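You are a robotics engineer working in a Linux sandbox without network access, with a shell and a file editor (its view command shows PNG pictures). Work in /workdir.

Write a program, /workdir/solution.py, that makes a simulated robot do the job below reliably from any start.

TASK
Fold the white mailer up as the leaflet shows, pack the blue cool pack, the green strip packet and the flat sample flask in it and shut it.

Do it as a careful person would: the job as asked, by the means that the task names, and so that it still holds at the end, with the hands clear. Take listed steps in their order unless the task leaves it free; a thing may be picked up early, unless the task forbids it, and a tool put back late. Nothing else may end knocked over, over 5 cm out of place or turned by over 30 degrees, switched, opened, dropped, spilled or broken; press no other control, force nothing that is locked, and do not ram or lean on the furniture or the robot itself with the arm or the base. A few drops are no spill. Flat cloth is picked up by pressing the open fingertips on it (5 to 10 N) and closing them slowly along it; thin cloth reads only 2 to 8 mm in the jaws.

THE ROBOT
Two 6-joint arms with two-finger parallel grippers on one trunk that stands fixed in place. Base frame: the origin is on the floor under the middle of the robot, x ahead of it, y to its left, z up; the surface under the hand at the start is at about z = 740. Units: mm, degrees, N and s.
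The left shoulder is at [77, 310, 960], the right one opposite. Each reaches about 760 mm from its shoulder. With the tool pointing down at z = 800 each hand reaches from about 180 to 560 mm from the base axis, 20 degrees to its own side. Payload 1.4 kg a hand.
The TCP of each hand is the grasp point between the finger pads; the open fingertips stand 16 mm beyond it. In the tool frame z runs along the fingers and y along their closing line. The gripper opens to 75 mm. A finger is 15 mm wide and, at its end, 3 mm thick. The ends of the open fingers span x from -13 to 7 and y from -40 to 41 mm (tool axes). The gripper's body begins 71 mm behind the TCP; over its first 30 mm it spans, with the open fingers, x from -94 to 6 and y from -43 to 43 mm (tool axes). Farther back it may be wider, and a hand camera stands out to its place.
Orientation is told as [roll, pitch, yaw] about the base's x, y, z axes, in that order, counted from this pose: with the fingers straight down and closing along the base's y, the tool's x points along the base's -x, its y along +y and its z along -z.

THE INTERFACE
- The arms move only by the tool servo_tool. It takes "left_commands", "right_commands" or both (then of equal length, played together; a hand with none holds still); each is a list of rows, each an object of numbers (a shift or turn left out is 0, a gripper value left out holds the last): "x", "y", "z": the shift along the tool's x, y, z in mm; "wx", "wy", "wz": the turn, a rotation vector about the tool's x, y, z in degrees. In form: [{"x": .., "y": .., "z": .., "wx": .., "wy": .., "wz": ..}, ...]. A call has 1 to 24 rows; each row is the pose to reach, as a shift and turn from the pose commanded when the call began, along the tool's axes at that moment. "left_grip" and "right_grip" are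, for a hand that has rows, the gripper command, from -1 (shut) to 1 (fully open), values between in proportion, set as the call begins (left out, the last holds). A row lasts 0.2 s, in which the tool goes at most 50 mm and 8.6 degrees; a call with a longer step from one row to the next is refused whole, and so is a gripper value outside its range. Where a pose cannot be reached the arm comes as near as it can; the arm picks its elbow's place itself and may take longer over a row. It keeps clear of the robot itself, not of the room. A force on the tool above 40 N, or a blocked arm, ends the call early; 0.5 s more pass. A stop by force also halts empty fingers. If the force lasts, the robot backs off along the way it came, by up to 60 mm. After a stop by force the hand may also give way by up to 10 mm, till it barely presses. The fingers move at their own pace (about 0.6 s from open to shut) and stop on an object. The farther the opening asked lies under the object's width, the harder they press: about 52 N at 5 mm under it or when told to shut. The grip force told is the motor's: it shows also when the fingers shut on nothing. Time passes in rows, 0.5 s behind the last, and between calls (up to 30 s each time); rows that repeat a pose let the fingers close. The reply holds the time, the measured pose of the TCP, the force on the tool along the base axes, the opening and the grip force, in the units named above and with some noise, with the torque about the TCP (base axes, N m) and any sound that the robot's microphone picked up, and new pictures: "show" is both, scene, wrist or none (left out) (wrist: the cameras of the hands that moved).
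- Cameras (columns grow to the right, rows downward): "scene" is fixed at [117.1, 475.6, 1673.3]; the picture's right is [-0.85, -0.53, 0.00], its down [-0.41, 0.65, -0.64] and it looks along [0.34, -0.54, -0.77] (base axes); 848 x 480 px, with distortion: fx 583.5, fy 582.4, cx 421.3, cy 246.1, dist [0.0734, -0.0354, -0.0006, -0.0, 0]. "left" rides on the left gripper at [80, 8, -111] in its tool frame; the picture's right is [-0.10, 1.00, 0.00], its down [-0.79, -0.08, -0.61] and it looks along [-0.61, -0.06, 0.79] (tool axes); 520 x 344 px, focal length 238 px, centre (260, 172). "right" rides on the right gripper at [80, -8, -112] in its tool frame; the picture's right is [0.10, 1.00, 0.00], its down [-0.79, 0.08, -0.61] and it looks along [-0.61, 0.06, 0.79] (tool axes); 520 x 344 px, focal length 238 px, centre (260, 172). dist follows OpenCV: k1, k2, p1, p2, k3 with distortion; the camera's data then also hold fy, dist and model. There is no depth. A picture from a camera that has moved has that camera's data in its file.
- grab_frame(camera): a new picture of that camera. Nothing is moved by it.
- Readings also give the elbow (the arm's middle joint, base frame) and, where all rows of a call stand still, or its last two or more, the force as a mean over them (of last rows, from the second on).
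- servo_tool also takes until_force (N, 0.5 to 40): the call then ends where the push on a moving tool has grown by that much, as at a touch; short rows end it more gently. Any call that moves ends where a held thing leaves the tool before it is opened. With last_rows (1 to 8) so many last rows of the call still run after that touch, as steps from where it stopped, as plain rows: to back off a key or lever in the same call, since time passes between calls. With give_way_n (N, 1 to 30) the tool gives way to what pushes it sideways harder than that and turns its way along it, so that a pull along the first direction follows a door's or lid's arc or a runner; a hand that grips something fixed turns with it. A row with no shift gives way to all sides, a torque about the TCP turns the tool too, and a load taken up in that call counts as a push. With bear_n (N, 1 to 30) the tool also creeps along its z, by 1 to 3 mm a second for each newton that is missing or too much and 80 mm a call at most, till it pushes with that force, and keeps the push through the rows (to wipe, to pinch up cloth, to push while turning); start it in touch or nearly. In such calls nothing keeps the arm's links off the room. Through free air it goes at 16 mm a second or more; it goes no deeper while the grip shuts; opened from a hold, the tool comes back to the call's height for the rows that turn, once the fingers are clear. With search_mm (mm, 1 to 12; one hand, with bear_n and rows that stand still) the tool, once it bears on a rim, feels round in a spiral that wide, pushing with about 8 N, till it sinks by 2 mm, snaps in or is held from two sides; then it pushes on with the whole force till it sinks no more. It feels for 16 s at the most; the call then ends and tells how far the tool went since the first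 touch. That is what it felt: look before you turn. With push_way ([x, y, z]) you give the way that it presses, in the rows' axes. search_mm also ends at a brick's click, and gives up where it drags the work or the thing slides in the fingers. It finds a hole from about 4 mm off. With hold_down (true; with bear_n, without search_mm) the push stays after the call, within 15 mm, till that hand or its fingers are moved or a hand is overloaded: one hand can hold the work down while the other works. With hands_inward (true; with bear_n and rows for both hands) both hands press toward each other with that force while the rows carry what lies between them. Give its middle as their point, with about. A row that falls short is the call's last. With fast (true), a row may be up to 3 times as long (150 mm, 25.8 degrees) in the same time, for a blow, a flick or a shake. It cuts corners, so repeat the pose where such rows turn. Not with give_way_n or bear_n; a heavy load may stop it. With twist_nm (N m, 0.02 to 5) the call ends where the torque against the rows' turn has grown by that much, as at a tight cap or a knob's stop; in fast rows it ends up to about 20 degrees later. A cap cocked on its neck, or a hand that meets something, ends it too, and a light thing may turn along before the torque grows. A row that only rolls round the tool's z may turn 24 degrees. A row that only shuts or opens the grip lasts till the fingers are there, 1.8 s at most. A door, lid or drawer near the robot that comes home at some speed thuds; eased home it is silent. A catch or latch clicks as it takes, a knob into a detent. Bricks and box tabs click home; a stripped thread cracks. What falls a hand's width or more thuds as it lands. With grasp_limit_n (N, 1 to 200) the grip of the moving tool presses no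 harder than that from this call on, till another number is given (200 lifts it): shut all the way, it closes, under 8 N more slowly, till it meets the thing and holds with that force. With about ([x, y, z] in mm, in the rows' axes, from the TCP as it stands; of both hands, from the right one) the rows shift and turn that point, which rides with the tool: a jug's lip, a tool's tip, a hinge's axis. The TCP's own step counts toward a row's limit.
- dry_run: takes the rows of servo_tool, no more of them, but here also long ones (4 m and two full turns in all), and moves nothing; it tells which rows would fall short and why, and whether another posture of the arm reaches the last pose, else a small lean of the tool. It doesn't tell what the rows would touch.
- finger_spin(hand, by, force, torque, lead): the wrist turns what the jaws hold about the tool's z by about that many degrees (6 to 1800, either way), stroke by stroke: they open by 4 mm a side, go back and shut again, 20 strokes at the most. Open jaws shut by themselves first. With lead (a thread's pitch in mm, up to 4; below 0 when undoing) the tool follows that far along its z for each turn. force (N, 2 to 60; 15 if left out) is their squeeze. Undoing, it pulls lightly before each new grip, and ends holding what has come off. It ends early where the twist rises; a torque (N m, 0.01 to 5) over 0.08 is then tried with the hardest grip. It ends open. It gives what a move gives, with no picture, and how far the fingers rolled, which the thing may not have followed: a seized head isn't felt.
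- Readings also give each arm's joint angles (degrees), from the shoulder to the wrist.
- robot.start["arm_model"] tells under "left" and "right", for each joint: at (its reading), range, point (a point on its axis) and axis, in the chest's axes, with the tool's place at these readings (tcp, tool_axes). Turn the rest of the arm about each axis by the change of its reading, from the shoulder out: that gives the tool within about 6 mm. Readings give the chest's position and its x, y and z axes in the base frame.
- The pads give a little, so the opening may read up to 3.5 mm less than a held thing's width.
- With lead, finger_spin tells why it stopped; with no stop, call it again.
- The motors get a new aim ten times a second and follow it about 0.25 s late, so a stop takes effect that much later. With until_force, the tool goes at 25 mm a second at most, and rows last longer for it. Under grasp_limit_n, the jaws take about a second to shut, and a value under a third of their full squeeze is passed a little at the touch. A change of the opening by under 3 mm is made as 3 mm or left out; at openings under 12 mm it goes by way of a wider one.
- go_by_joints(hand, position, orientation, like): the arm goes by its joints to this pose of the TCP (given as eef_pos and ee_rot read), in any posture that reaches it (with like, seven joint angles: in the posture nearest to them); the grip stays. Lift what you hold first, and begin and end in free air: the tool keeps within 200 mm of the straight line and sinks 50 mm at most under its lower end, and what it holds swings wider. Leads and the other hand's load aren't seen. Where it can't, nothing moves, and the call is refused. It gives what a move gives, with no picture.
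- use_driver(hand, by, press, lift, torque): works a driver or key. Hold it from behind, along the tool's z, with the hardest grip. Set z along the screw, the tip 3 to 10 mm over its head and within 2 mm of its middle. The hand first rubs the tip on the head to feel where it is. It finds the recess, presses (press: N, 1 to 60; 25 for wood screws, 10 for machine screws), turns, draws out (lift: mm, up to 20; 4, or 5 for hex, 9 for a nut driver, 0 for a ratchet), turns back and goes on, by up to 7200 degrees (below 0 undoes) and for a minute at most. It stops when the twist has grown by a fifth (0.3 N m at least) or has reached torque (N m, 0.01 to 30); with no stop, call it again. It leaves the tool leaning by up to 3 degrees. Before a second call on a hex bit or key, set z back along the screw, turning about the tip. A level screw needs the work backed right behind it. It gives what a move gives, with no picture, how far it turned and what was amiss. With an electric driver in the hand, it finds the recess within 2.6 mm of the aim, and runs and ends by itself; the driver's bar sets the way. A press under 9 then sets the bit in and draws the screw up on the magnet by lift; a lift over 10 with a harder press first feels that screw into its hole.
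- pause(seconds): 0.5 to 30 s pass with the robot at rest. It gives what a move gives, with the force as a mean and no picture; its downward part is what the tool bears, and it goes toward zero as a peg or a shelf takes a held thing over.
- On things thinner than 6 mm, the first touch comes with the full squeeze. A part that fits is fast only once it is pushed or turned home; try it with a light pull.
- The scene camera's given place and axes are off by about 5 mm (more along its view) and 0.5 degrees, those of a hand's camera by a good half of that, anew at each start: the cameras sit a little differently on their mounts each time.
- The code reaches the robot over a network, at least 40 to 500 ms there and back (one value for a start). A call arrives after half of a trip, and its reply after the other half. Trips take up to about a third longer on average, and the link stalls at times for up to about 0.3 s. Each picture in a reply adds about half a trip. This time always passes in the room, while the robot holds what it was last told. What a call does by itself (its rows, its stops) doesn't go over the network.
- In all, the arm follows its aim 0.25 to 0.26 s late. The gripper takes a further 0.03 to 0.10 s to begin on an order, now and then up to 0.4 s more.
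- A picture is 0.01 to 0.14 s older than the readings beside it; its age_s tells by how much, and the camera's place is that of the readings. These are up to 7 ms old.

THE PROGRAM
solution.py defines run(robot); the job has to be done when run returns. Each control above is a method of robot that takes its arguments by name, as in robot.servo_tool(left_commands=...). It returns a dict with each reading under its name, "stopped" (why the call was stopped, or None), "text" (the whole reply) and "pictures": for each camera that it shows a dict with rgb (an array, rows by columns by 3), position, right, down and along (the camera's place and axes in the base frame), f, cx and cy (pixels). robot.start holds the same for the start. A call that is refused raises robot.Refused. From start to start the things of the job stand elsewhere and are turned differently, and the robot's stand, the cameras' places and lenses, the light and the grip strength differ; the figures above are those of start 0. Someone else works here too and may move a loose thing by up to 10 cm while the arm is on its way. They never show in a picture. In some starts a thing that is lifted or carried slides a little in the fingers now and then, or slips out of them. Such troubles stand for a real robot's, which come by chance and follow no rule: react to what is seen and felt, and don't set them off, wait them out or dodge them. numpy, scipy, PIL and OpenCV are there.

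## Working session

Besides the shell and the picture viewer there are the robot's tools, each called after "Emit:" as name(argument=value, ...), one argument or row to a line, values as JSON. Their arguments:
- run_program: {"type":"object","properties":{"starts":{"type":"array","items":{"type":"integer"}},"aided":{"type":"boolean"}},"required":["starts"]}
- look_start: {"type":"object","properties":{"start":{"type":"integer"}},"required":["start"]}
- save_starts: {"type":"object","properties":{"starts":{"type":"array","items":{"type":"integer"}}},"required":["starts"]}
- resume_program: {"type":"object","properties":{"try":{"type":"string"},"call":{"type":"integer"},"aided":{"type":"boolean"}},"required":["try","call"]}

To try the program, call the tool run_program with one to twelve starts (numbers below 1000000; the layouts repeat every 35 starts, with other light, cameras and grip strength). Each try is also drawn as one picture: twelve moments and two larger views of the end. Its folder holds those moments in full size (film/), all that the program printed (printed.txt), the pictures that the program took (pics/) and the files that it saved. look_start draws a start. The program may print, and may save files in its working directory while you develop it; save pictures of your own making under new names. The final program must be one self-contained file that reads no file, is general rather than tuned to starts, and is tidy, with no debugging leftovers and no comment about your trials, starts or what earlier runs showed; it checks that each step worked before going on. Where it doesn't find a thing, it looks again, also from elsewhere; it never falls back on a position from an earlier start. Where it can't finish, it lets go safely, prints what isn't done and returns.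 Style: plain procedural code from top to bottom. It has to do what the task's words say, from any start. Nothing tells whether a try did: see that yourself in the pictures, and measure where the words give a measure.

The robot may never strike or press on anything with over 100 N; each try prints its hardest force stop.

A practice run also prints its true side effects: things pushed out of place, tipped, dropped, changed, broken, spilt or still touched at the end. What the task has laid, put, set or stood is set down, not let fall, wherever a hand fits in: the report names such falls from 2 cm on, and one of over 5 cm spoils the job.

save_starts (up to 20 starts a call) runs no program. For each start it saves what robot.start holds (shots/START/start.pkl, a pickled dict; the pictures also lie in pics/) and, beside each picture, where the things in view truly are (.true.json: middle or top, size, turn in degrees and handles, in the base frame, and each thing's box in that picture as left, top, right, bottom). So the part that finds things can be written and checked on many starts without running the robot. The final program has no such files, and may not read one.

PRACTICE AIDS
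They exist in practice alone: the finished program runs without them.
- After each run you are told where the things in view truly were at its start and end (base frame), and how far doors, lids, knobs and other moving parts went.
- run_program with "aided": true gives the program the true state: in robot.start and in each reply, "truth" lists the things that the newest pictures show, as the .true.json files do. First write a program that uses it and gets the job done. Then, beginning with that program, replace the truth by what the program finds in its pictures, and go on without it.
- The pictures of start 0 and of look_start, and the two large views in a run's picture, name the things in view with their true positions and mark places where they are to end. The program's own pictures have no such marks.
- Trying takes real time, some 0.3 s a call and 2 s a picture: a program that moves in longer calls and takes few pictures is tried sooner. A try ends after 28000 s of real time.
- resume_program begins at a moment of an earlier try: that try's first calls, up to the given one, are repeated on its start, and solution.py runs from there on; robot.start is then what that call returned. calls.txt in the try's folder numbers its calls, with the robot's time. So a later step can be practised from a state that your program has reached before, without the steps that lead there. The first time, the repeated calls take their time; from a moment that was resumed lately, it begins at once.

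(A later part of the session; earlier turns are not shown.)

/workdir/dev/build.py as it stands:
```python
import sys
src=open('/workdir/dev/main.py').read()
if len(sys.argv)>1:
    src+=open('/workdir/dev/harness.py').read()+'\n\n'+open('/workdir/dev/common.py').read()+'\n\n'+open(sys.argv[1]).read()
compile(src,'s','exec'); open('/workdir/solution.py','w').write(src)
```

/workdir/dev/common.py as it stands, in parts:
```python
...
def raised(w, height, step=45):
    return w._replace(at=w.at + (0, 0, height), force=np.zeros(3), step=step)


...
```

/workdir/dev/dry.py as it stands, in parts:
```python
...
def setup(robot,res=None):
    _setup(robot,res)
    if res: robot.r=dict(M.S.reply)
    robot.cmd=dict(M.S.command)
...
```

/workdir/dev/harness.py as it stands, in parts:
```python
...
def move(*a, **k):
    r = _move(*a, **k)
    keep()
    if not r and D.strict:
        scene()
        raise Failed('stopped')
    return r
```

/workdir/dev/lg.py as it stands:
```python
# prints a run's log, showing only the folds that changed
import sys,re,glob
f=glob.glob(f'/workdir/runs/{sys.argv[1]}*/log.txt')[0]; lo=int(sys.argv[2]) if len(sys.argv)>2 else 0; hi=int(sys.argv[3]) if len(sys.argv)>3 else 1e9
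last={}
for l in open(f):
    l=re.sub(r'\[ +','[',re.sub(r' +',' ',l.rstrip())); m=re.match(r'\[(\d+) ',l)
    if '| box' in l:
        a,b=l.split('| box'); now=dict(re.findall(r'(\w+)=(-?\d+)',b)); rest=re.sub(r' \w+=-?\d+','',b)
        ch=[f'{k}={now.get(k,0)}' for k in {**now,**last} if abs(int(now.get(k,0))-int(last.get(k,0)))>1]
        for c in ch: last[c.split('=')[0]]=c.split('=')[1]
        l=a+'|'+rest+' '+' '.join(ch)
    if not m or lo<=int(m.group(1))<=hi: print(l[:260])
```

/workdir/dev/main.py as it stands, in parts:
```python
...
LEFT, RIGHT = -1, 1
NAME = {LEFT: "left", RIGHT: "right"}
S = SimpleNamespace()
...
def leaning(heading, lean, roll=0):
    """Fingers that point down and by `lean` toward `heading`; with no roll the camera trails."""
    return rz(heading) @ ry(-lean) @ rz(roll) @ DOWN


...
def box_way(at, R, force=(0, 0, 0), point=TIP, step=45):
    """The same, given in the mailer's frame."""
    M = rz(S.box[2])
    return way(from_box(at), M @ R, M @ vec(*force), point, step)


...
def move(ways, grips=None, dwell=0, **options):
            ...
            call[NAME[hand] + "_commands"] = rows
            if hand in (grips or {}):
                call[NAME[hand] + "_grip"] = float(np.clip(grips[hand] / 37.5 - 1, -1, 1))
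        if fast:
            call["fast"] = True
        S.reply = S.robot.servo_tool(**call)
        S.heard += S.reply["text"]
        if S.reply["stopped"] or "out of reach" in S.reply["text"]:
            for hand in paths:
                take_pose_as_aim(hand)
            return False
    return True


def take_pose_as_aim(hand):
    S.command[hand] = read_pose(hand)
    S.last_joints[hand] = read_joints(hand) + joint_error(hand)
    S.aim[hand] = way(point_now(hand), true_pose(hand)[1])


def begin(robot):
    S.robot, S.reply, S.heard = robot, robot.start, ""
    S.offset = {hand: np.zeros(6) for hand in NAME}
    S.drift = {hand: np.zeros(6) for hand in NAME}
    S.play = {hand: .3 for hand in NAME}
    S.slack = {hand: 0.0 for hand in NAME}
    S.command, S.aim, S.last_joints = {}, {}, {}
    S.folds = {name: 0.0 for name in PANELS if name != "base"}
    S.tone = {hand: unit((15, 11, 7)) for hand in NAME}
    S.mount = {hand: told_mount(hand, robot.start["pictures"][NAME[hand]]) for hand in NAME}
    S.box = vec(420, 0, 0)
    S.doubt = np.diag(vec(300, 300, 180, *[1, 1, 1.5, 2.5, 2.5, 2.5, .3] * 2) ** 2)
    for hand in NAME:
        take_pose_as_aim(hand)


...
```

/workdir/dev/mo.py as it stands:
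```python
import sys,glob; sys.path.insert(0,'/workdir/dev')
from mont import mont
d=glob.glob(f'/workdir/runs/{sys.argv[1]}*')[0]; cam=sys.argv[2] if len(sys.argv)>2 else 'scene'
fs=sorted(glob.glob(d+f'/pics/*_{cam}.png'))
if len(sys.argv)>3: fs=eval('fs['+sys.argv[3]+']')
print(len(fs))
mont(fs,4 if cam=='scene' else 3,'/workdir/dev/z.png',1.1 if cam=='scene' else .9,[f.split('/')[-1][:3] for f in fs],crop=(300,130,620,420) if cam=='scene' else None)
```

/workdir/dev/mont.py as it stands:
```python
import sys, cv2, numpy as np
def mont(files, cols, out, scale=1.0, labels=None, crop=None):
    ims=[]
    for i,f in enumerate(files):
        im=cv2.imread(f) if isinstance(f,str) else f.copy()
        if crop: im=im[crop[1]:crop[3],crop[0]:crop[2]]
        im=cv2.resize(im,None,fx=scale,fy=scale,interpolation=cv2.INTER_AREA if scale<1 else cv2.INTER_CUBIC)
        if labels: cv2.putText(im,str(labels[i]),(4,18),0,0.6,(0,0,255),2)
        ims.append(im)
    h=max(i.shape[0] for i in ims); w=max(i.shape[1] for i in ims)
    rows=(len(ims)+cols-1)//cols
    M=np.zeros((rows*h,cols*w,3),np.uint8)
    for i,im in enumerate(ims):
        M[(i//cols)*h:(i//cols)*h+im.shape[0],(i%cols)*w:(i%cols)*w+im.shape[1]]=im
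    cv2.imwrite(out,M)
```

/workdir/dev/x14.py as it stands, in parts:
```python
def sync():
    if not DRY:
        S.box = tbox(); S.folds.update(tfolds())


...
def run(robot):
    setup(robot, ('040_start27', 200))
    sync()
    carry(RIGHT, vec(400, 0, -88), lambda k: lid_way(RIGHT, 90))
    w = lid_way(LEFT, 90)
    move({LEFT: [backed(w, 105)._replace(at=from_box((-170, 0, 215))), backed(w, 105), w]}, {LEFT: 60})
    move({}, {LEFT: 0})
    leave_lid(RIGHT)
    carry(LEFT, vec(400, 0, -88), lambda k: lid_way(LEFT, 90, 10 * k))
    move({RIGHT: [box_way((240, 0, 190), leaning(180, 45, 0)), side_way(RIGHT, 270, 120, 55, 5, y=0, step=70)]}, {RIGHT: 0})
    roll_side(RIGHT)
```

```bash
cd /workdir/dev; cat x10.py; echo ------; cat geo.py; echo -----; cat srch.py
```

```text
def sync():
    if not DRY:
        S.box = tbox(); S.folds.update(tfolds())


def roll_front(t, lift=0, press=5):
    return box_way(on_panel('front', 25, -84, {'front': t}) + (0, 0, lift), leaning(90, 90 - t, -90), (0, 0, -press), step=30)


def fork(t):
    T = (0, 25, 50, 75)
    R = leaning(np.interp(t, T, (-15, -25, -40, -45)), np.interp(t, T, (55, 68, 85, 90)), 90)
    at = on_panel('back', np.interp(t, T, (-60, -60, -55, -50)), np.interp(t, T, (244, 240, 220, 200)), {'back': t}, np.interp(t, T, (20, -12, -4, -2)))
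    return box_way(at, rx(t) @ R, rx(t) @ vec(0, 0, np.interp(t, (0, 20), (0, 1.5))), (0, 37.5, 16), step=35)


def roll_back(t, press=0):
    return box_way(on_panel('back', -50, 200, {'back': t}), rx(t - 90) @ leaning(0, 45, 0), (0, 0, -press), step=35)


def pinch_way(hand, force=0):
    return box_way((hand * 35, -56, 35), leaning(90 + 90 * hand, 35, 0), (0, 0, -force))


def pinch_front(hand):
    w = pinch_way(hand)
    move({hand: [raised(w, 80, 70), raised(w, 40), w._replace(step=25)]}, {hand: 50})
    move({}, {hand: 0})


def let_go(hand):
    move({hand: [raised(S.aim[hand], 0)]}, {hand: 50}, dwell=1)
    move({hand: [raised(S.aim[hand], 70)]})


def ear_way(name, side, e):
    folds = {**S.folds, (name, side): e}
    y = 84 if name == 'back ear' else -84
    R = leaning(90 + side * 60, 60, -side * 90) if y > 0 else leaning(90 + side * 65, 45, -side * 120)
    return box_way(on_panel((name, side), side * 131, y, folds, -7), R, step=25)


def fold_ears(side):
    for name, y in (('back ear', 100), ('front ear', -95)):
        R = rz(-S.box[2]) @ ear_way(name, side, 0).R
        move({side: [box_way((side * 200, y * .8, 110), R, step=70), box_way((side * 165, y, 45), R), ear_way(name, side, -50)]}, {side: 0})
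        sweep(side, (name, side), lambda e: ear_way(name, side, e), (-50, -15, 20, 55, 85, 115), 6)
        scene()
        w = ear_way(name, side, 80)
        move({side: [raised(w, 0), raised(w._replace(at=w.at - w.R[:, 2] * 90), 20)]})
        if not DRY: S.folds.update(tfolds())


def side_way(side, u, z, lean, cone, opening=0, force=(0, 0), y=0, step=25):
    R = ry(side * lean) @ leaning(90, cone, 0)
    return box_way((side * u, y, z), R, (side * force[0], 0, force[1]), pad_of(R, 90 + 90 * side, -opening), step)


def run(robot):
    setup(robot, ('030_start27', 70))
    sync()
    w = S.aim[LEFT]
    move({LEFT: [w._replace(at=w.at - w.R[:, 2] * 55), box_way((-150, 0, 110), leaning(0, 30, 30))]})
    w = roll_front(87, 0, 0)
    S.box = vec(450, 0, -47)
    under = fork(0)
    beside = under._replace(at=under.at + rz(S.box[2]) @ vec(-72, 20, 8))
    move({LEFT: [raised(beside, 70, 70)], RIGHT: [raised(w, 70, 70), w]}, {LEFT: 75, RIGHT: 45})
    move({}, {RIGHT: 0})
    move({RIGHT: [roll_front(87, 0, 0), roll_front(63, 5, 0), roll_front(40, 12, 0)], LEFT: [beside]})
    move({LEFT: [under]})
    scene()
    move({RIGHT: [roll_front(83, 0, 0)]})
    hold = box_way((-5, -7, CARD), leaning(90, 18, -90), (0, 0, -13))
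    move({RIGHT: [raised(S.aim[RIGHT], 0), raised(S.aim[RIGHT], 60)]}, {RIGHT: 40})
    move({RIGHT: [box_way((-5, -20, 85), leaning(90, 14, -90), step=70), box_way((-5, -10, 40), leaning(90, 14, -90)), *landing(hold)[1:]]}, {RIGHT: 0})
    save('under')
    if not DRY and tfolds()['back'] < 2: return
    sync()
    move({LEFT: [fork(t) for t in (15, 25, 38, 50)]})
    move({LEFT: [fork(t) for t in (62, 75)] + [roll_back(90)]})
    scene()
    move({}, {LEFT: 0})
    move({LEFT: [roll_back(93, 5)]})
    move({RIGHT: [raised(hold, 0), box_way((5, -15, 60), leaning(90, 18, -90)), box_way((70, -90, 150), leaning(90, 25, -90)), home(RIGHT)]})
    save('pinched')
    for ts in ((100, 108, 116), (124, 132), (139, 145)):
        move({LEFT: [roll_back(t, np.interp(t, (100, 145), (8, 6))) for t in ts]})
    scene()
    S.robot.pause(seconds=12)
    log('waited', tline())
    move({LEFT: [roll_back(t, 2) for t in (135, 120, 105, 90)]})
    move({}, {LEFT: 50})
    w = S.aim[LEFT]
    move({LEFT: [raised(w._replace(at=w.at - w.R[:, 2] * 110), 0), box_way((-220, -40, 120), leaning(0, 30, 0), step=70)]})
    scene()
    save('back2')
    if not DRY and min(tfolds()['front'], tfolds()['back']) < 70: return
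    sync()
    pinch_front(LEFT)
    ways = []
    for S.box in poses_between(S.box, vec(410, 0, -90), 5):
        ways.append(pinch_way(LEFT))
    move({LEFT: ways + [pinch_way(LEFT, 8)]})
    scene()
    sync()
    save('turned')
    fold_ears(RIGHT)
    save('right ears')
    let_go(LEFT)
    sync()
    move({LEFT: [box_way((-200, 0, 130), leaning(0, 35, 0))]})
    pinch_front(RIGHT)
    move({RIGHT: [raised(S.aim[RIGHT], 0), pinch_way(RIGHT, 8)]})
    sync()
    fold_ears(LEFT)
    scene()
    save('left ears')
    side = LEFT
    held = S.aim[RIGHT]
    move({RIGHT: [raised(held, 0), raised(held, 25, 15)], LEFT: [side_way(side, 255, 60, 55, 5, y=-25, step=70), side_way(side, 250, 5, 55, 5, y=-25)]})
    scene()
    move({LEFT: [side_way(side, 203, 5, 55, 5, y=-25, step=15)]})
    move({RIGHT: [raised(held, 0, 15), held]})
    sweep(side, ('outer', side), lambda o: side_way(side, 98 + 100 * cos(o) + 4 * sin(o), 100 * sin(o), 55 - o / 12, 5 + o / 6, y=-25 + o / 4), (3, 20, 40, 60, 78, 93), 5)
    scene()
    save('up')
    sweep(side, ('outer', side), lambda a: side_way(side, 93 - 42 * sin(a), 66 + 42 * cos(a), 45, 22), (5, 25, 45, 65), 7)
    scene()
    save('over')
    move({LEFT: [side_way(side, 55, 84, 45, 25, 62, step=45)._replace(force=felt_force(side))]}, {LEFT: 62}, dwell=1)
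    for a in ((51, 68, 27, 30, 56), (57, 45, 13, 32, 45), (72, 30, 4, 32, 29), (88, 26, 0, 32, 12)):
        move({LEFT: [side_way(side, *a, (-2, -2))]}, {LEFT: a[4]})
        scene()
    move({LEFT: [side_way(side, 90, 26, 0, 32, 8, (-3, -8))]}, {LEFT: 0})
    save('squeezed')
    move({LEFT: [side_way(side, 80, 26, 0, 32, 30)]}, {LEFT: 30})
    move({LEFT: [raised(S.aim[LEFT], 90)]})
    scene()
    save('rolled')
------
from main import *
from scipy.spatial import cKDTree
np.set_printoptions(precision=1,suppress=True,linewidth=170)
def boxpts(lo,hi,d=7):
    g=[np.linspace(a,b,max(2,int((b-a)/d)+1)) for a,b in zip(lo,hi)]
    P=np.stack(np.meshgrid(*g,indexing='ij'),-1).reshape(-1,3)
    return P[(np.isclose(P,lo)|np.isclose(P,hi)).any(1)]
def cyl(a,b,r,d=9):
    a,b=vec(*a),vec(*b); z=unit(b-a); x=unit(np.cross(z,(.3,.5,.8))); y=np.cross(z,x)
    return np.array([a+(b-a)*t+r*(x*cos(k)+y*sin(k)) for t in np.linspace(0,1,int(np.linalg.norm(b-a)/d)+2) for k in np.arange(0,360,20)])
def finger(s,w):
    P=[]
    for z in np.r_[np.arange(16,-50,-3),-51,-56,-60]:
        xf=np.interp(-z,[-16,-8,28,42,50,60],[-8,-14,-45,-70,-94,-94]); t=np.interp(-z,[-16,12,52],[2,5.6,23])
        for x in np.linspace(7,xf,int((7-xf)/4)+2):
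            for y in ((0,t) if xf<x<7 and z>-59 else np.linspace(0,t,int(t/4)+2)): P.append((x,s*(w/2+y),z))
    return np.array(P)
_H={}
def toolpts(w):
    w=round(w)
    if w not in _H: _H[w]={'f+':finger(1,w),'f-':finger(-1,w),'body':np.r_[boxpts((-88,-43,-101),(8,43,-68)),cyl((-44,0,-100),(-44,0,-195),31),boxpts((-95,-22,-125),(-75,22,-95))],
      'cam':np.r_[boxpts((-14,-6,-128),(78,6,-116)),boxpts((70,-22,-138),(104,22,-104))]}
    return _H[w]
def handpts(hand,w,opening):
    p=w.at-w.R@w.point; q,m=joints(hand,p,w.R); _,_,pts,ax=chain(hand,q)
    D={k:v@w.R.T+p for k,v in toolpts(opening).items()}
    up=-hand*ax[4]
    D['wrist']=np.r_[cyl(pts[4]+up*30,pts[4]+up*85,32),cyl(pts[3]-ax[3]*35,pts[3]+ax[3]*35,35)]
    D['arm']=np.r_[cyl(pts[2],pts[3],36,15),cyl(pts[1],pts[2],36,20)]
    return D,q,m
def polydist(P,poly):
    a=poly; e=np.roll(poly,-1,0)-a; d=P[:,None,:2]-a
    t=np.clip((d*e).sum(-1)/(e*e).sum(-1),0,1); dd=np.linalg.norm(d-t[...,None]*e,axis=-1).min(1)
    c=((a[:,1]>P[:,None,1])!=(a[:,1]+e[:,1]>P[:,None,1]))&(d[...,0]<e[:,0]*d[...,1]/(e[:,1]+1e-12))
    return np.where(c.sum(1)%2==1,0,dd)
def nm(k): return k if isinstance(k,str) else 'LR'[k[1]>0]+k[0].replace(' ','')
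def check(hands,folds,tag='',near=12,quiet=False):
    """hands: {hand:(way,opening)}"""
    F=panel_frames(folds); out=tag; clouds={}; worst=99
    for h,(w,o) in hands.items():
        D,q,m=handpts(h,w,o); clouds[h]=np.concatenate(list(D.values())); worst=min(worst,m)
        out+=f' | {"LR"[h>0]} m={m:.0f}'+(f' q={np.round(q).astype(int)}' if m<6 else '')
        for part,P in D.items():
            if P[:,2].min()-TABLE<near and part[0]!='f': out+=f' {part}/table={P[:,2].min()-TABLE:.0f}'
            if part!='arm':
                d=np.linalg.norm(np.maximum(0,np.c_[P[:,0]-160,np.abs(P[:,2]-821)-41]),axis=1).min()
                if d<25: out+=f' {part}/plank={d:.0f}'
            B=(P-vec(S.box[0],S.box[1],TABLE))@rz(S.box[2])
            for k,(R,p) in F.items():
                L=(B-p)@R; L=L[np.abs(L[:,2]-1.3)<near+2]
                if not len(L) or (part[0]=='f' and abs(R[2,2]-1)<1e-3 and abs(p[2])<.1): continue
                d=np.hypot(polydist(L,PANELS[k].outline),np.maximum(0,np.abs(L[:,2]-1.3)-1.3)).min()
                if d<near: out+=f' {part}/{nm(k)}={d:.0f}'
    if len(clouds)==2:
        d=cKDTree(clouds[1]).query(clouds[-1])[0].min(); out+=f' | hands={d:.0f}'
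    if not quiet: print(out)
    return worst
def draw(hands,folds,views=((0,90),(0,15)),size=330,scale=.62,centre=(0,20,60)):
    ims=[]; F=panel_frames(folds)
    for az,el in views:
        V=np.array([[cos(az),sin(az),0],[-sin(az)*sin(el),cos(az)*sin(el),cos(el)],[sin(az)*cos(el),-cos(az)*cos(el),sin(el)]])
        im=np.full((size,size,3),255,np.uint8); pr=lambda P:(((P-vec(*centre))@V.T)[:,:2]*(scale,-scale)+size/2).astype(np.int32)
        for h,(w,o) in hands.items():
            for part,P in handpts(h,w,o)[0].items():
                col={'f':(0,0,200) if h<0 else (200,0,0),'c':(0,160,0)}.get(part[0],(170,170,170))
                for u,v in pr((P-vec(S.box[0],S.box[1],TABLE))@rz(S.box[2])):
                    if 0<=u<size and 0<=v<size: im[v,u]=col
        for k,(R,p) in F.items():
            o=PANELS[k].outline; cv2.polylines(im,[pr(np.c_[o,np.full(len(o),1.3)]@R.T+p)],True,(0,0,0),1)
        ims.append(im)
    return np.concatenate(ims,0)
def clear(h,w,o,foldlist,other=None):
    """(joint margin, clearance to folded panels/table/plank, distance to other cloud)"""
    D,q,m=handpts(h,w,o); c=99
    if m<-5: return m,0,0
    P=np.concatenate([v for k,v in D.items()]); B=(P-vec(S.box[0],S.box[1],TABLE))@rz(S.box[2])
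    c=min(c,min(v[:,2].min() for k,v in D.items() if k[0]!='f')-TABLE)
    N=np.concatenate([v for k,v in D.items() if k!='arm']); c=min(c,np.linalg.norm(np.maximum(0,np.c_[N[:,0]-160,np.abs(N[:,2]-821)-41]),axis=1).min())
    for folds in foldlist:
        for k,(R,p) in panel_frames(folds).items():
            if k in folds.get('skip',()) or (abs(R[2,2]-1)<1e-3 and abs(p[2])<.1): continue
            L=(B-p)@R; o_=PANELS[k].outline; L=L[(np.abs(L[:,2]-1.3)<min(c,40)+2)&(L[:,:2]>o_.min(0)-c).all(1)&(L[:,:2]<o_.max(0)+c).all(1)]
            if len(L): c=min(c,np.hypot(polydist(L,o_),np.maximum(0,np.abs(L[:,2]-1.3)-1.3)).min())
    return m,c,(cKDTree(other).query(P[::3])[0].min() if other is not None else 99)
def cloud(h,w,o): return np.concatenate(list(handpts(h,w,o)[0].values()))
def tilt(ax,ay,roll):
    """fingers down, tip leading by ax toward +X and ay toward +Y; camera toward the heading `roll`"""
    return attitude((np.tan(np.radians(ax)),np.tan(np.radians(ay)),-1),(cos(roll),sin(roll),0))
def commanded(h,w):
    q=way_joints(h,w)[0]; points,axes=chain(h,q)[2:]
    q=q+np.degrees(np.cross(axes,(w.at-points)/1000)@w.force/STIFFNESS)
    p,R=chain(h,q)[:2]
    return way(p,R,point=(0,0,0))
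-----
from geo import *
import itertools
S.box=vec(415,5,-42)
def scored(h,w,o,folds,other=None,skip=()):
    """margin, clearance (tip may touch), name of the nearest"""
    q,m=way_joints(h,w); m=min(m,84-q[3]+3)
    if m<0: return m,0,'reach'
    D=handpts(h,w,o)[0]; P=np.concatenate([v[::2] if k[0]=='f' else v[::3] for k,v in D.items()])
    bonus=np.maximum(0,15-.3*np.linalg.norm(P-w.at,axis=1))
    B=(P-vec(S.box[0],S.box[1],TABLE))@rz(S.box[2]); best=(min(40,(B[:,2]+bonus).min()),'table')
    for k,(R,p) in panel_frames(folds).items():
        if k in skip or (abs(R[2,2]-1)<1e-3 and abs(p[2])<.1): continue
        L=(B-p)@R; o_=PANELS[k].outline; c=best[0]; n=(np.abs(L[:,2]-1.3)<c+2)&(L[:,:2]>o_.min(0)-c).all(1)&(L[:,:2]<o_.max(0)+c).all(1)
        if n.any(): best=min(best,((np.hypot(polydist(L[n],o_),np.maximum(0,np.abs(L[n,2]-1.3)-1.3))+bonus[n]).min(),nm(k)))
    if other is not None: best=min(best,(other.query(P,distance_upper_bound=60)[0].min()-15,'hand'))
    return m,best[0],best[1]
def search(h,steps,o=0,H=range(-90,91,15),Ln=(0,15,30,45,60),Ro=range(-180,180,30),top=6,other=None,point=TIP):
    """steps: (tip, folds); one attitude for all"""
    out=[]
    for hd,ln,ro in itertools.product(H,Ln,Ro):
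        if ln==0 and hd!=H[0]: continue
        ws=[box_way(t,leaning(hd,ln,ro),point=point) for t,f in steps]
        if min(way_joints(h,w)[1] for w in ws)<3: continue
        r=[]
        for w,(t,f) in zip(ws,steps):
            r.append(scored(h,w,o,f,other))
            if len(out)>=top and min(r[-1][0]*2,r[-1][1])<out[top-1][0]: break
        else:
            out.append((min(min(m*2,c) for m,c,n in r),(hd,ln,ro),' '.join(f'{m:.0f}/{c:.0f}{n}' for m,c,n in r))); out.sort(reverse=True)
    for x in out[:top]: print(f'  {x[0]:.0f}',x[1],x[2])
def show(h,items,o=0,other=None):
    print(' '.join('%.0f/%.0f%s'%scored(h,w,o,f,other) for w,f in items))
def tree(h,w,o=0): return cKDTree(np.r_[cloud(h,w._replace(force=np.zeros(3)),o),cloud(h,commanded(h,w),o)])
```

```bash
cd /workdir/dev; python - <<'E'
s=open('main.py').read()
s=s.replace("""            for hand in paths:
                take_pose_as_aim(hand)
            return False""","""            for hand in NAME:
                take_pose_as_aim(hand)
            return False""")
open('main.py','w').write(s)
E
python lg.py 040 | tail -30; tail -12 ../runs/040*/calls.txt | cut -c1-200; python lg.py 039 | tail -12
```

```text
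[194 264s] L aim[-95 -70 115] tip[-94 -71 114] f[0 0 0] w29 | 407 -2 -95 F=86 B=87 Lid=3 lfe=90 lbe=90 lO=90 lT=76 lI=103 rfe=89 rbe=98
[195 265s] L aim[-95 -8 65] tip[-94 -8 68] f[0 0 -1] w29 | 407 -2 -95 heard: click, click lT=80 lI=99
[196 266s] L aim[-95 -8 66] tip[-93 -9 66] f[0 0 -6] w29 | 407 -2 -95 F=88
[196 266s] {('outer', -1): 89.6, ('top', -1): 80.5, ('inner', -1): 98.7}
[197 267s] L aim[-95 -8 66] tip[-93 -10 64] f[0 0 -11] w29 | 407 -2 -95 lT=90 lI=90
[197 267s] {('outer', -1): 89.6, ('top', -1): 90.0, ('inner', -1): 90.4}
[198 268s] L aim[-95 -8 66] tip[-92 -11 62] f[-1 0 -17] w29 | 407 -2 -95 lT=95 lI=85
[198 268s] {('outer', -1): 89.6, ('top', -1): 94.9, ('inner', -1): 85.4}
[199 269s] L aim[-95 -8 66] tip[-83 -8 51] f[-2 -2 -18] w29 | 406 -1 -95 tilt1 STOP stopped in row 2 (left hand): the arm was blocked; the commanded pose is now the 
[199 269s] {('outer', -1): 89.6, ('top', -1): 94.9, ('inner', -1): 85.5}
[200 271s] L aim[-200 -30 150] tip[-203 -38 147] f[0 1 0] w29 | 407 3 -95 tilt1 Lid=0
[200 271s] {('outer', -1): 89.6, ('top', -1): 94.9, ('inner', -1): 85.5}
[200 271s] SAVE pressed real 39s box 407 3 -95 tilt1 F=88 B=88 lfe=90 lbe=90 lO=90 lT=95 lI=86 rfe=89 rbe=98
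[201 272s] R aim[50 79 145] tip[54 92 154] f[-1 -1 -12] w2 | 434 -5 -98 tilt6 
[202 272s] R aim[50 89 143] tip[54 107 152] f[-1 -2 -12] w2 | 440 -5 -98 tilt9 
[203 273s] R aim[50 54 147] tip[56 60 151] f[-2 0 -11] w2 | 420 -4 -99 tilt2 
[204 274s] R aim[50 29 145] tip[58 28 146] f[-2 1 -12] w2 | 402 -3 -99 tilt1 B=91 Lid=7
[205 275s] R aim[50 54 147] tip[59 54 149] f[-3 1 -12] w2 | 413 -8 -99 tilt2 Lid=0
194 264.3 s servo_tool
195 265.4 s servo_tool
196 266.4 s servo_tool
197 267.3 s servo_tool
198 268.3 s servo_tool
199 269.3 s servo_tool
200 270.8 s servo_tool
201 271.6 s servo_tool
202 272.4 s servo_tool
203 273.3 s servo_tool
204 274.1 s servo_tool
205 274.8 s servo_tool
right_elbow: [207.0, -255.9, 1188.1]
left joints allow a turn about the tool's z of: [50.0, -190.0]
chest position: [-0.3, 0.1, 959.8]
chest axes: [[1.0, 0.0, 0.0002], [0.0, 1.0, 0.0], [-0.0002, 0.0, 1.0]]
[199 270s] L aim[-200 -30 150] tip[-200 -29 146] f[0 0 2] w44 | 360 6 -94 tilt31 B=82 Lid=36 lW=-6 Tk=0
[199 270s] {('outer', -1): 89.6, ('top', -1): 78.4, ('inner', -1): 100.8}
[199 270s] SAVE pressed real 75s box 360 6 -94 tilt31 F=86 B=82 Lid=36 lfe=90 lbe=90 lO=90 lT=78 lI=101 lW=-6 rfe=89 rbe=98
[200 271s] R aim[50 79 145] tip[55 93 156] f[-2 -1 -12] w2 | 413 3 -98 tilt28 Lid=28
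[201 271s] R aim[50 89 143] tip[53 106 153] f[-1 -2 -12] w2 | 419 5 -98 tilt31 
[202 272s] R aim[50 54 147] tip[55 58 151] f[-1 0 -11] w2 | 394 7 -98 tilt21 
[203 273s] R aim[50 29 145] tip[59 28 144] f[-2 1 -11] w2 | 380 5 -98 tilt14 
[204 274s] R aim[50 54 147] tip[59 56 150] f[-3 0 -12] w2 | 392 3 -99 tilt22 
```

```bash
cd /workdir/dev; python - <<'E'
s=open('x14.py').read()
s=s.replace("""    setup(robot, ('040_start27', 200))
    sync()
""","""    setup(robot, ('040_start27', 197))
    w = S.aim[LEFT]
    move({LEFT: [raised(w, 0), raised(w, 30), box_way((-150, -50, 130), leaning(0, 30, 0))]})
    sync()
""")
open('x15.py','w').write(s)
E
ls ../runs/040*/st | tr '\n' ' '; python build.py x15.py && python dry.py
```

```text
194.pkl 195.pkl 196.pkl 197.pkl 198.pkl 199.pkl 200.pkl 201.pkl 202.pkl 203.pkl 204.pkl 205.pkl sim time 38.50000000000001 calls 230
```

Emit:
resume_program(
  try="040_start27",
  call=197,
  aided=true,
)

```text
start 27: the program ran to its end; ended at 304 s after 33 calls; force stops 0; side effects: kit box lid is still touched; kit box left dust is still touched; kit box flap is still touched; picture: runs/042_start27/film.png
truly, at the start (base frame, mm): white mailer middle [361.0, 37.0, 741.0], turned -91.0 degrees; blue cool pack middle [421.0, 439.0, 748.0], turned 39.0 degrees; white mailer inside top [365.0, 37.0, 743.0], turned -91.0 degrees; green strip packet middle [592.0, 240.0, 748.0], turned -155.0 degrees; flat sample flask middle [461.0, -242.0, 750.0], turned 96.0 degrees; white mailer left inner wall middle [364.0, 236.0, 741.0], turned to 0.0 degrees (shut 90.0, open 0.0); white mailer right outer wall middle [359.0, -93.0, 741.0], turned to -0.0 degrees (shut 90.0, open 0.0); white mailer right front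 ear middle [275.0, -80.0, 741.0], turned to -0.0 degrees (shut 90.0, open 0.0); white mailer right wall top middle [359.0, -128.0, 741.0], turned to 0.0 degrees (shut 90.0, open 0.0); white mailer left wall top middle [363.0, 202.0, 741.0], turned to 0.0 degrees (shut 90.0, open 0.0); white mailer right inner wall middle [358.0, -162.0, 741.0], turned to 0.0 degrees (shut 90.0, open 0.0); white mailer left outer wall middle [363.0, 167.0, 741.0], turned to -0.0 degrees (shut 90.0, open 0.0); white mailer right back ear middle [443.0, -83.0, 741.0], turned to 0.0 degrees (shut 90.0, open 0.0); white mailer front wall middle [276.0, 38.0, 741.0], turned to 0.0 degrees (shut 90.0, open 0.0); white mailer left front ear middle [278.0, 157.0, 741.0], turned to -0.0 degrees (shut 90.0, open 0.0); white mailer left back ear middle [447.0, 155.0, 741.0], turned to 0.0 degrees (shut 90.0, open 0.0)
truly, at the end (base frame, mm): white mailer middle [389.0, -8.0, 754.0], turned -90.0 degrees; blue cool pack middle [421.0, 439.0, 748.0], turned 39.0 degrees; white mailer inside top [393.0, -8.0, 755.0], turned -90.0 degrees; green strip packet middle [585.0, 261.0, 748.0], turned 176.0 degrees; flat sample flask middle [435.0, -289.0, 750.0], turned 132.0 degrees; white mailer left lid wing middle [448.0, 87.0, 882.0], turned to 0.3 degrees (shut 90.0, open 0.0); white mailer left wall top middle [388.0, 79.0, 828.0], turned to 88.9 degrees (shut 90.0, open 0.0); white mailer lid middle [448.0, -22.0, 868.0], turned to -1.9 degrees (shut 90.0, open 0.0); white mailer left back ear middle [419.0, 83.0, 796.0], turned to 89.5 degrees (shut 90.0, open 0.0); white mailer left inner wall middle [388.0, 79.0, 797.0], turned to 90.4 degrees (shut 90.0, open 0.0); white mailer left outer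 wall middle [388.0, 86.0, 797.0], turned to 89.5 degrees (shut 90.0, open 0.0); white mailer right lid wing middle [449.0, -131.0, 855.0], turned to 0.6 degrees (shut 90.0, open 0.0); white mailer back wall middle [444.0, -12.0, 785.0], turned to 88.2 degrees (shut 90.0, open 0.0); white mailer tuck flap middle [453.0, -32.0, 948.0], turned to 1.2 degrees (shut 90.0, open 0.0); white mailer left front ear middle [357.0, 82.0, 796.0], turned to 89.5 degrees (shut 90.0, open 0.0); white mailer right front ear middle [358.0, -107.0, 773.0], turned to 88.8 degrees (shut 90.0, open 0.0)
truly, parts that move: white mailer left inner wall turns from 90 (shut) to 0 (open) degrees: 0 at the start, 0 to 103.8 on the way, 90.4 at the end; white mailer right outer wall turns from 90 (shut) to 0 (open) degrees: -0 at the start, -13.5 to 7.3 on the way, 7.1 at the end; white mailer right front ear turns from 90 (shut) to 0 (open) degrees: -0 at the start, -0 to 88.9 on the way, 88.8 at the end; white mailer right wall top turns from 90 (shut) to 0 (open) degrees: 0 at the start, -4.7 to 1.2 on the way, 1.2 at the end; white mailer left wall top turns from 90 (shut) to 0 (open) degrees: 0 at the start, 0 to 90 on the way, 88.9 at the end; white mailer right inner wall turns from 90 (shut) to 0 (open) degrees: 0 at the start, -4 to 1.2 on the way, 1.2 at the end; white mailer left outer wall turns from 90 (shut) to 0 (open) degrees: -0 at the start, -0 to 89.7 on the way, 89.5 at the end; white mailer right back ear turns from 90 (shut) to 0 (open) degrees: 0 at the start, 0 to 104.1 on the way, 98.4 at the end
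```

```bash
cd /workdir/dev; python lg.py 042; python mo.py 042
```

```text
[198 269s] L aim[-150 -50 130] tip[-151 -50 130] f[0 0 0] w29 | 407 -1 -95 F=88 B=88 Lid=2 lfe=90 lbe=90 lO=90 lT=89 lI=90 rfe=89 rbe=98
[199 270s] R aim[50 54 147] tip[38 77 198] f[-1 0 -9] w2 | 444 32 -89 tilt11 Lid=0
[200 272s] L aim[-50 54 147] tip[-55 60 155] f[1 0 -2] w60 | 443 18 -91 tilt10 
[201 273s] L aim[-50 54 147] tip[-47 52 151] f[0 0 -1] w3 | 452 7 -95 tilt8 
[202 274s] R aim[80 10 147] tip[69 34 199] f[-2 0 -9] w60 | 447 7 -91 tilt6 
[203 275s] R aim[155 12 222] tip[156 26 270] f[-4 1 -10] w60 | 447 7 -91 tilt6 
[204 276s] L aim[-50 54 147] tip[-59 40 118] f[0 1 -5] w2 | 386 -9 -90 tilt7 Lid=-2
[205 279s] R aim[270 0 120] tip[253 28 144] f[4 -6 -4] w0 | 386 -9 -90 tilt7 
[206 280s] L aim[-61 66 183] tip[-66 66 171] f[0 -1 2] w2 R aim[250 15 6] tip[215 57 37] f[10 -8 -3] w0 | 405 -24 -89 tilt3 rO=-11 rT=-5 rI=-4
[208 282s] R aim[203 15 6] tip[172 59 44] f[9 -8 -5] w0 | 404 -20 -89 tilt3 rO=-14
[209 283s] L aim[-61 66 147] tip[-71 54 118] f[0 0 -5] w2 | 389 -7 -90 tilt7 rO=7 rT=0 rI=0
[210 284s] R aim[193 11 34] tip[172 34 53] f[13 -9 -2] w0 | 389 -7 -90 tilt7 
[211 285s] R aim[172 6 71] tip[152 29 98] f[11 -8 -2] w0 | 389 -7 -90 tilt7 
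[212 286s] R aim[136 1 94] tip[122 21 122] f[8 -6 -3] w0 | 389 -7 -90 tilt7 
[213 287s] R aim[97 -4 100] tip[87 12 123] f[6 -4 -3] w0 | 389 -7 -90 tilt7 
[214 287s] SAVE up real 110s box 389 -7 -90 tilt7 F=88 B=88 Lid=-2 lfe=90 lbe=90 lO=90 lT=89 lI=90 rfe=89 rbe=98 rO=7
[215 288s] R aim[118 -4 80] tip[110 -1 82] f[9 -6 -2] w66 | 389 -7 -90 tilt7 
[216 289s] R aim[99 -4 81] tip[88 11 99] f[8 -5 -2] w66 | 389 -7 -90 tilt7 
[217 290s] R aim[87 -4 72] tip[73 13 98] f[7 -4 -3] w66 | 389 -8 -90 tilt7 
[218 291s] R aim[81 -4 63] tip[76 5 74] f[6 -4 -2] w66 | 389 -8 -90 tilt7 
[219 292s] R aim[80 -4 49] tip[76 8 62] f[5 -4 -2] w66 | 389 -8 -90 tilt7 
[220 293s] R aim[84 -4 37] tip[83 4 49] f[4 -3 -4] w66 | 389 -8 -90 tilt7 
[221 293s] SAVE over real 130s box 389 -8 -90 tilt7 F=88 B=88 Lid=-2 lfe=90 lbe=90 lO=90 lT=89 lI=90 rfe=89 rbe=98 rO=7
[222 294s] R aim[84 0 34] tip[72 22 60] f[0 1 -11] w45 | 389 -8 -90 tilt7 
[223 295s] R aim[89 0 26] tip[74 25 55] f[0 1 -12] w30 | 389 -8 -90 tilt7 
[224 296s] R aim[94 0 19] tip[77 26 49] f[1 1 -12] w22 | 389 -8 -90 tilt7 
[225 297s] R aim[96 0 17] tip[78 27 46] f[1 0 -12] w15 | 389 -8 -90 tilt7 rbe=100
[225 297s] SAVE squeezed real 146s box 389 -8 -90 tilt7 F=88 B=88 Lid=-2 lfe=90 lbe=90 lO=90 lT=89 lI=90 rfe=89 rbe=100 rO=7
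[226 298s] R aim[96 0 22] tip[70 38 63] f[0 1 -11] w30 | 389 -8 -90 tilt7 rbe=104
[227 301s] R aim[96 -8 65] tip[72 30 113] f[1 0 -14] w30 | 389 -8 -90 tilt7 rbe=98
[228 302s] R aim[96 -8 66] tip[81 6 78] f[1 -1 -15] w30 | 389 -8 -90 tilt7 
[229 304s] R aim[150 -50 130] tip[133 -21 160] f[1 -1 -8] w30 | 389 -8 -90 tilt7 
[230 304s] SAVE rolled real 173s box 389 -8 -90 tilt7 F=88 B=88 Lid=-2 lfe=90 lbe=90 lO=90 lT=89 lI=90 rfe=89 rbe=98 rO=7
4
```

View /workdir/dev/z.png

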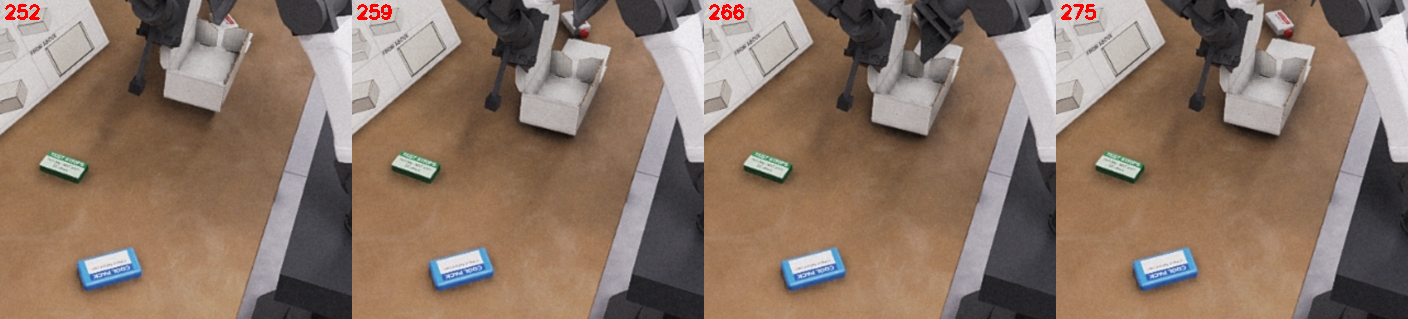

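```bash
cd /workdir/dev; grep -h STOP ../runs/038*/log.txt | cut -c1-400; python - <<'E'
import pickle,glob
d,T=pickle.load(open(glob.glob('/workdir/runs/040*')[0]+'/st/199.pkl','rb'))
print(d['reply']['text'][:1500])
d,T=pickle.load(open(glob.glob('/workdir/runs/040*')[0]+'/st/197.pkl','rb'))
print(d['command'][1][0], d['reply']['right_eef_pos'])
E
```

```text
[184 256s] L aim[-94   2  18] tip[-101   -8   17] f[ 0  2 -5] w22 | box 405 1 -95 F=86 B=87 Lid=3 lfe=92 lbe=93 lO=90 lT=71 lI=101 rfe=89 rbe=98 STOP stopped in row 2 (left hand): the held thing left the tool; the commanded pose i
[185 257s] L aim[-96   2  16] tip[-105   -7   10] f[ 0  1 -4] w21 | box 407 -1 -95 F=86 B=87 Lid=3 lfe=90 lbe=90 lO=90 lT=69 lI=109 rfe=89 rbe=98 STOP stopped in row 2 (left hand): the held thing left the tool; the commanded pose i
t: 269.3
left_eef_pos: [409.2, 64.0, 812.0]
left_ee_rot: [10.8, -11.3, -97.9]
left_ft_force: [0.9, -0.4, -0.8]
left_ft_torque: [0.0, -0.02, 0.0]
left_width: 29.4
left_grip_force: 0.1
left_joint angles: [37.4, 32.9, 0.0, 101.7, 30.4, 85.7, -58.8]
left_elbow: [189.9, 200.9, 1182.1]
right_eef_pos: [458.4, -82.0, 898.5]
right_ee_rot: [2.0, -45.1, 83.4]
right_ft_force: [0.3, 1.7, 0.2]
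right_ft_torque: [0.07, 0.13, -0.07]
right_width: 2.2
right_grip_force: 52.9
right_joint angles: [18.4, 29.1, 0.0, 91.9, 38.3, 48.9, -58.0]
right_elbow: [200.9, -253.0, 1191.1]
left joints allow a turn about the tool's z of: [50.0, -180.0]
the left forearm leant on something, up to 21 N
chest position: [-0.3, 0.1, 959.8]
chest axes: [[1.0, 0.0, 0.0001], [0.0, 1.0, 0.0], [-0.0001, 0.0, 1.0]]
stops so far: 1
stopped in row 2 (left hand): the arm was blocked; the commanded pose is now the measured one
[426.32544066 -97.39373621 845.049748  ] [457.7, -81.8, 898.7]
```

```bash
cd /workdir/dev; python - <<'E'
s=open('x15.py').read()
s=s.replace("""    w = S.aim[LEFT]
    move({LEFT: [raised(w, 0)""","""    take_pose_as_aim(RIGHT)
    w = S.aim[LEFT]
    move({LEFT: [raised(w, 0)""")
open('x15.py','w').write(s)
E
python build.py x15.py && python dry.py
```

```text
call 227 {'right': (3, 4, array([ 44.,   9., 133.,  23., 113.,  36.]))} gap (36, 12, 'f-')
sim time 38.50000000000001 calls 230
```

Emit:
resume_program(
  try="040_start27",
  call=197,
  aided=true,
)

```text
start 27: the program ran to its end; ended at 304 s after 33 calls; force stops 0; side effects: kit box lid is still touched; kit box flap is still touched; picture: runs/043_start27/film.png
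truly, at the start (base frame, mm): white mailer middle [361.0, 37.0, 741.0], turned -91.0 degrees; blue cool pack middle [421.0, 439.0, 748.0], turned 39.0 degrees; white mailer inside top [365.0, 37.0, 743.0], turned -91.0 degrees; green strip packet middle [592.0, 240.0, 748.0], turned -155.0 degrees; flat sample flask middle [461.0, -242.0, 750.0], turned 96.0 degrees; white mailer left inner wall middle [364.0, 236.0, 741.0], turned to 0.0 degrees (shut 90.0, open 0.0); white mailer right outer wall middle [359.0, -93.0, 741.0], turned to -0.0 degrees (shut 90.0, open 0.0); white mailer right front ear middle [275.0, -80.0, 741.0], turned to -0.0 degrees (shut 90.0, open 0.0); white mailer right wall top middle [359.0, -128.0, 741.0], turned to 0.0 degrees (shut 90.0, open 0.0); white mailer left wall top middle [363.0, 202.0, 741.0], turned to 0.0 degrees (shut 90.0, open 0.0); white mailer right inner wall middle [358.0, -162.0, 741.0], turned to 0.0 degrees (shut 90.0, open 0.0); white mailer left outer wall middle [363.0, 167.0, 741.0], turned to -0.0 degrees (shut 90.0, open 0.0); white mailer right back ear middle [443.0, -83.0, 741.0], turned to 0.0 degrees (shut 90.0, open 0.0); white mailer front wall middle [276.0, 38.0, 741.0], turned to 0.0 degrees (shut 90.0, open 0.0); white mailer left front ear middle [278.0, 157.0, 741.0], turned to -0.0 degrees (shut 90.0, open 0.0); white mailer left back ear middle [447.0, 155.0, 741.0], turned to 0.0 degrees (shut 90.0, open 0.0)
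truly, at the end (base frame, mm): white mailer middle [403.0, 3.0, 742.0], turned -89.0 degrees; blue cool pack middle [421.0, 439.0, 748.0], turned 39.0 degrees; white mailer inside top [407.0, 3.0, 743.0], turned -89.0 degrees; green strip packet middle [585.0, 261.0, 748.0], turned 176.0 degrees; flat sample flask middle [434.0, -227.0, 750.0], turned 120.0 degrees; white mailer tuck flap middle [458.0, 3.0, 937.0], turned to 0.1 degrees (shut 90.0, open 0.0); white mailer lid middle [458.0, 3.0, 857.0], turned to 0.2 degrees (shut 90.0, open 0.0); white mailer left lid wing middle [456.0, 113.0, 857.0], turned to 0.2 degrees (shut 90.0, open 0.0); white mailer right inner wall middle [404.0, -108.0, 810.0], turned to 49.0 degrees (shut 90.0, open 0.0); white mailer right wall top middle [404.0, -136.0, 793.0], turned to 54.5 degrees (shut 90.0, open 0.0); white mailer left wall top middle [402.0, 98.0, 805.0], turned to 88.8 degrees (shut 90.0, open 0.0); white mailer right lid wing middle [458.0, -107.0, 857.0], turned to 0.6 degrees (shut 90.0, open 0.0); white mailer right front ear middle [373.0, -94.0, 772.0], turned to 87.2 degrees (shut 90.0, open 0.0); white mailer back wall middle [457.0, 3.0, 773.0], turned to 89.5 degrees (shut 90.0, open 0.0); white mailer left back ear middle [432.0, 98.0, 772.0], turned to 89.5 degrees (shut 90.0, open 0.0); white mailer right outer wall middle [404.0, -117.0, 765.0], turned to 49.0 degrees (shut 90.0, open 0.0)
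truly, parts that move: white mailer left inner wall turns from 90 (shut) to 0 (open) degrees: 0 at the start, 0 to 103.8 on the way, 90.5 at the end; white mailer right outer wall turns from 90 (shut) to 0 (open) degrees: -0 at the start, -0 to 90.4 on the way, 49 at the end; white mailer right front ear turns from 90 (shut) to 0 (open) degrees: -0 at the start, -0 to 90.3 on the way, 87.2 at the end; white mailer right wall top turns from 90 (shut) to 0 (open) degrees: 0 at the start, 0 to 98.2 on the way, 54.5 at the end; white mailer left wall top turns from 90 (shut) to 0 (open) degrees: 0 at the start, 0 to 90 on the way, 88.8 at the end; white mailer right inner wall turns from 90 (shut) to 0 (open) degrees: 0 at the start, 0 to 97.2 on the way, 49 at the end; white mailer left outer wall turns from 90 (shut) to 0 (open) degrees: -0 at the start, -0 to 89.7 on the way, 89.6 at the end; white mailer right back ear turns from 90 (shut) to 0 (open) degrees: 0 at the start, 0 to 98.3 on the way, 89.2 at the end
```

```bash
cd /workdir/dev; python lg.py 043; python mo.py 043
```

```text
[198 269s] L aim[-150 -50 130] tip[-151 -49 131] f[0 0 0] w29 | 407 -1 -95 F=88 B=88 Lid=2 lfe=90 lbe=90 lO=90 lT=89 lI=90 rfe=89 rbe=98
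[199 270s] R aim[50 54 147] tip[50 54 147] f[0 0 0] w2 | 404 2 -90 
[200 272s] L aim[-50 54 147] tip[-50 54 146] f[0 0 0] w60 | 404 2 -90 
[201 273s] L aim[-50 54 147] tip[-49 51 145] f[0 0 0] w2 | 406 3 -91 Lid=0
[202 274s] R aim[50 52 147] tip[49 52 147] f[0 0 0] w60 | 405 4 -91 
[203 276s] R aim[124 54 222] tip[126 53 221] f[0 0 0] w60 | 405 4 -92 
[204 276s] L aim[-50 54 147] tip[-50 55 142] f[-1 -1 -9] w2 | 407 2 -90 Lid=2
[205 279s] R aim[270 0 120] tip[271 1 119] f[0 0 0] w0 | 407 2 -90 
[206 280s] L aim[-50 45 183] tip[-52 45 176] f[0 0 1] w2 R aim[250 15 6] tip[245 16 18] f[0 0 -3] w0 | 402 -8 -90 tilt5 Lid=0
[208 282s] R aim[203 15 6] tip[198 16 19] f[0 0 -3] w0 | 402 -8 -90 tilt5 
[209 283s] L aim[-50 45 147] tip[-53 43 141] f[0 0 -9] w2 | 403 5 -89 B=90 rO=10 rT=5 rI=5
[210 284s] R aim[193 11 34] tip[201 11 20] f[0 0 1] w0 | 403 5 -89 
[211 285s] R aim[172 6 71] tip[173 7 68] f[0 -1 1] w0 | 403 5 -89 rO=32 rT=9 rI=8
[212 286s] R aim[136 1 94] tip[134 0 95] f[0 -1 1] w0 | 403 5 -89 rO=58
[213 287s] R aim[97 -4 100] tip[95 -5 100] f[0 0 1] w0 | 403 5 -89 rO=82 rT=6 rI=6
[214 287s] SAVE up real 115s box 403 5 -89 F=88 B=90 lfe=90 lbe=90 lO=90 lT=89 lI=90 rfe=89 rbe=98 rO=82 rT=6 rI=6
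[215 288s] R aim[118 -4 80] tip[117 -5 81] f[0 0 1] w66 | 403 5 -89 rO=84 rI=4
[216 289s] R aim[99 -4 81] tip[100 -5 80] f[-1 0 0] w66 | 403 5 -89 rO=90 rT=10 rI=8
[217 290s] R aim[87 -4 72] tip[86 -4 74] f[-1 0 0] w66 | 403 5 -89 rT=24 rI=13
[218 291s] R aim[81 -4 63] tip[78 -4 65] f[0 0 -1] w67 | 403 5 -89 rT=48
[219 292s] R aim[80 -4 49] tip[75 -4 52] f[1 1 -1] w67 | 403 5 -89 rT=75
[220 293s] R aim[84 -4 37] tip[82 1 42] f[1 0 -2] w67 | 403 5 -89 rO=88 rT=96
[221 293s] SAVE over real 138s box 403 5 -89 F=88 B=90 lfe=90 lbe=90 lO=90 lT=89 lI=90 rfe=89 rbe=98 rO=88 rT=96 rI=14
[222 294s] R aim[84 0 34] tip[83 -1 31] f[2 0 -3] w46 | 403 5 -89 rbe=92 rT=98 rI=52
[223 295s] R aim[89 0 26] tip[80 -3 24] f[3 0 -3] w30 | 403 4 -90 rbe=89 rI=63
[224 296s] R aim[94 0 19] tip[78 -2 23] f[3 2 -6] w24 | 403 3 -89 rO=90 rT=95 rI=66
[225 297s] R aim[96 0 17] tip[81 -2 23] f[3 2 -7] w16 | 403 3 -89 rbe=91 rT=73 rI=97
[225 297s] SAVE squeezed real 159s box 403 3 -89 F=88 B=90 lfe=90 lbe=90 lO=90 lT=89 lI=90 rfe=90 rbe=91 rO=90 rT=73 rI=97
[226 298s] R aim[96 0 22] tip[85 -1 18] f[2 -1 3] w30 | 403 3 -89 rbe=89 rT=79 rI=90
[227 302s] R aim[96 -8 65] tip[95 -8 67] f[0 0 -1] w30 | 403 3 -89 tilt1 rO=50 rT=63 rI=56
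[228 303s] R aim[96 -8 66] tip[96 -10 64] f[0 0 -11] w30 | 403 3 -89 
[229 304s] R aim[150 -50 130] tip[149 -50 127] f[1 0 2] w30 | 403 3 -89 rfe=87 rT=54 rI=49
[230 304s] SAVE rolled real 190s box 403 3 -89 F=88 B=90 lfe=90 lbe=90 lO=90 lT=89 lI=90 rfe=87 rbe=89 rO=49 rT=54 rI=49
4
```

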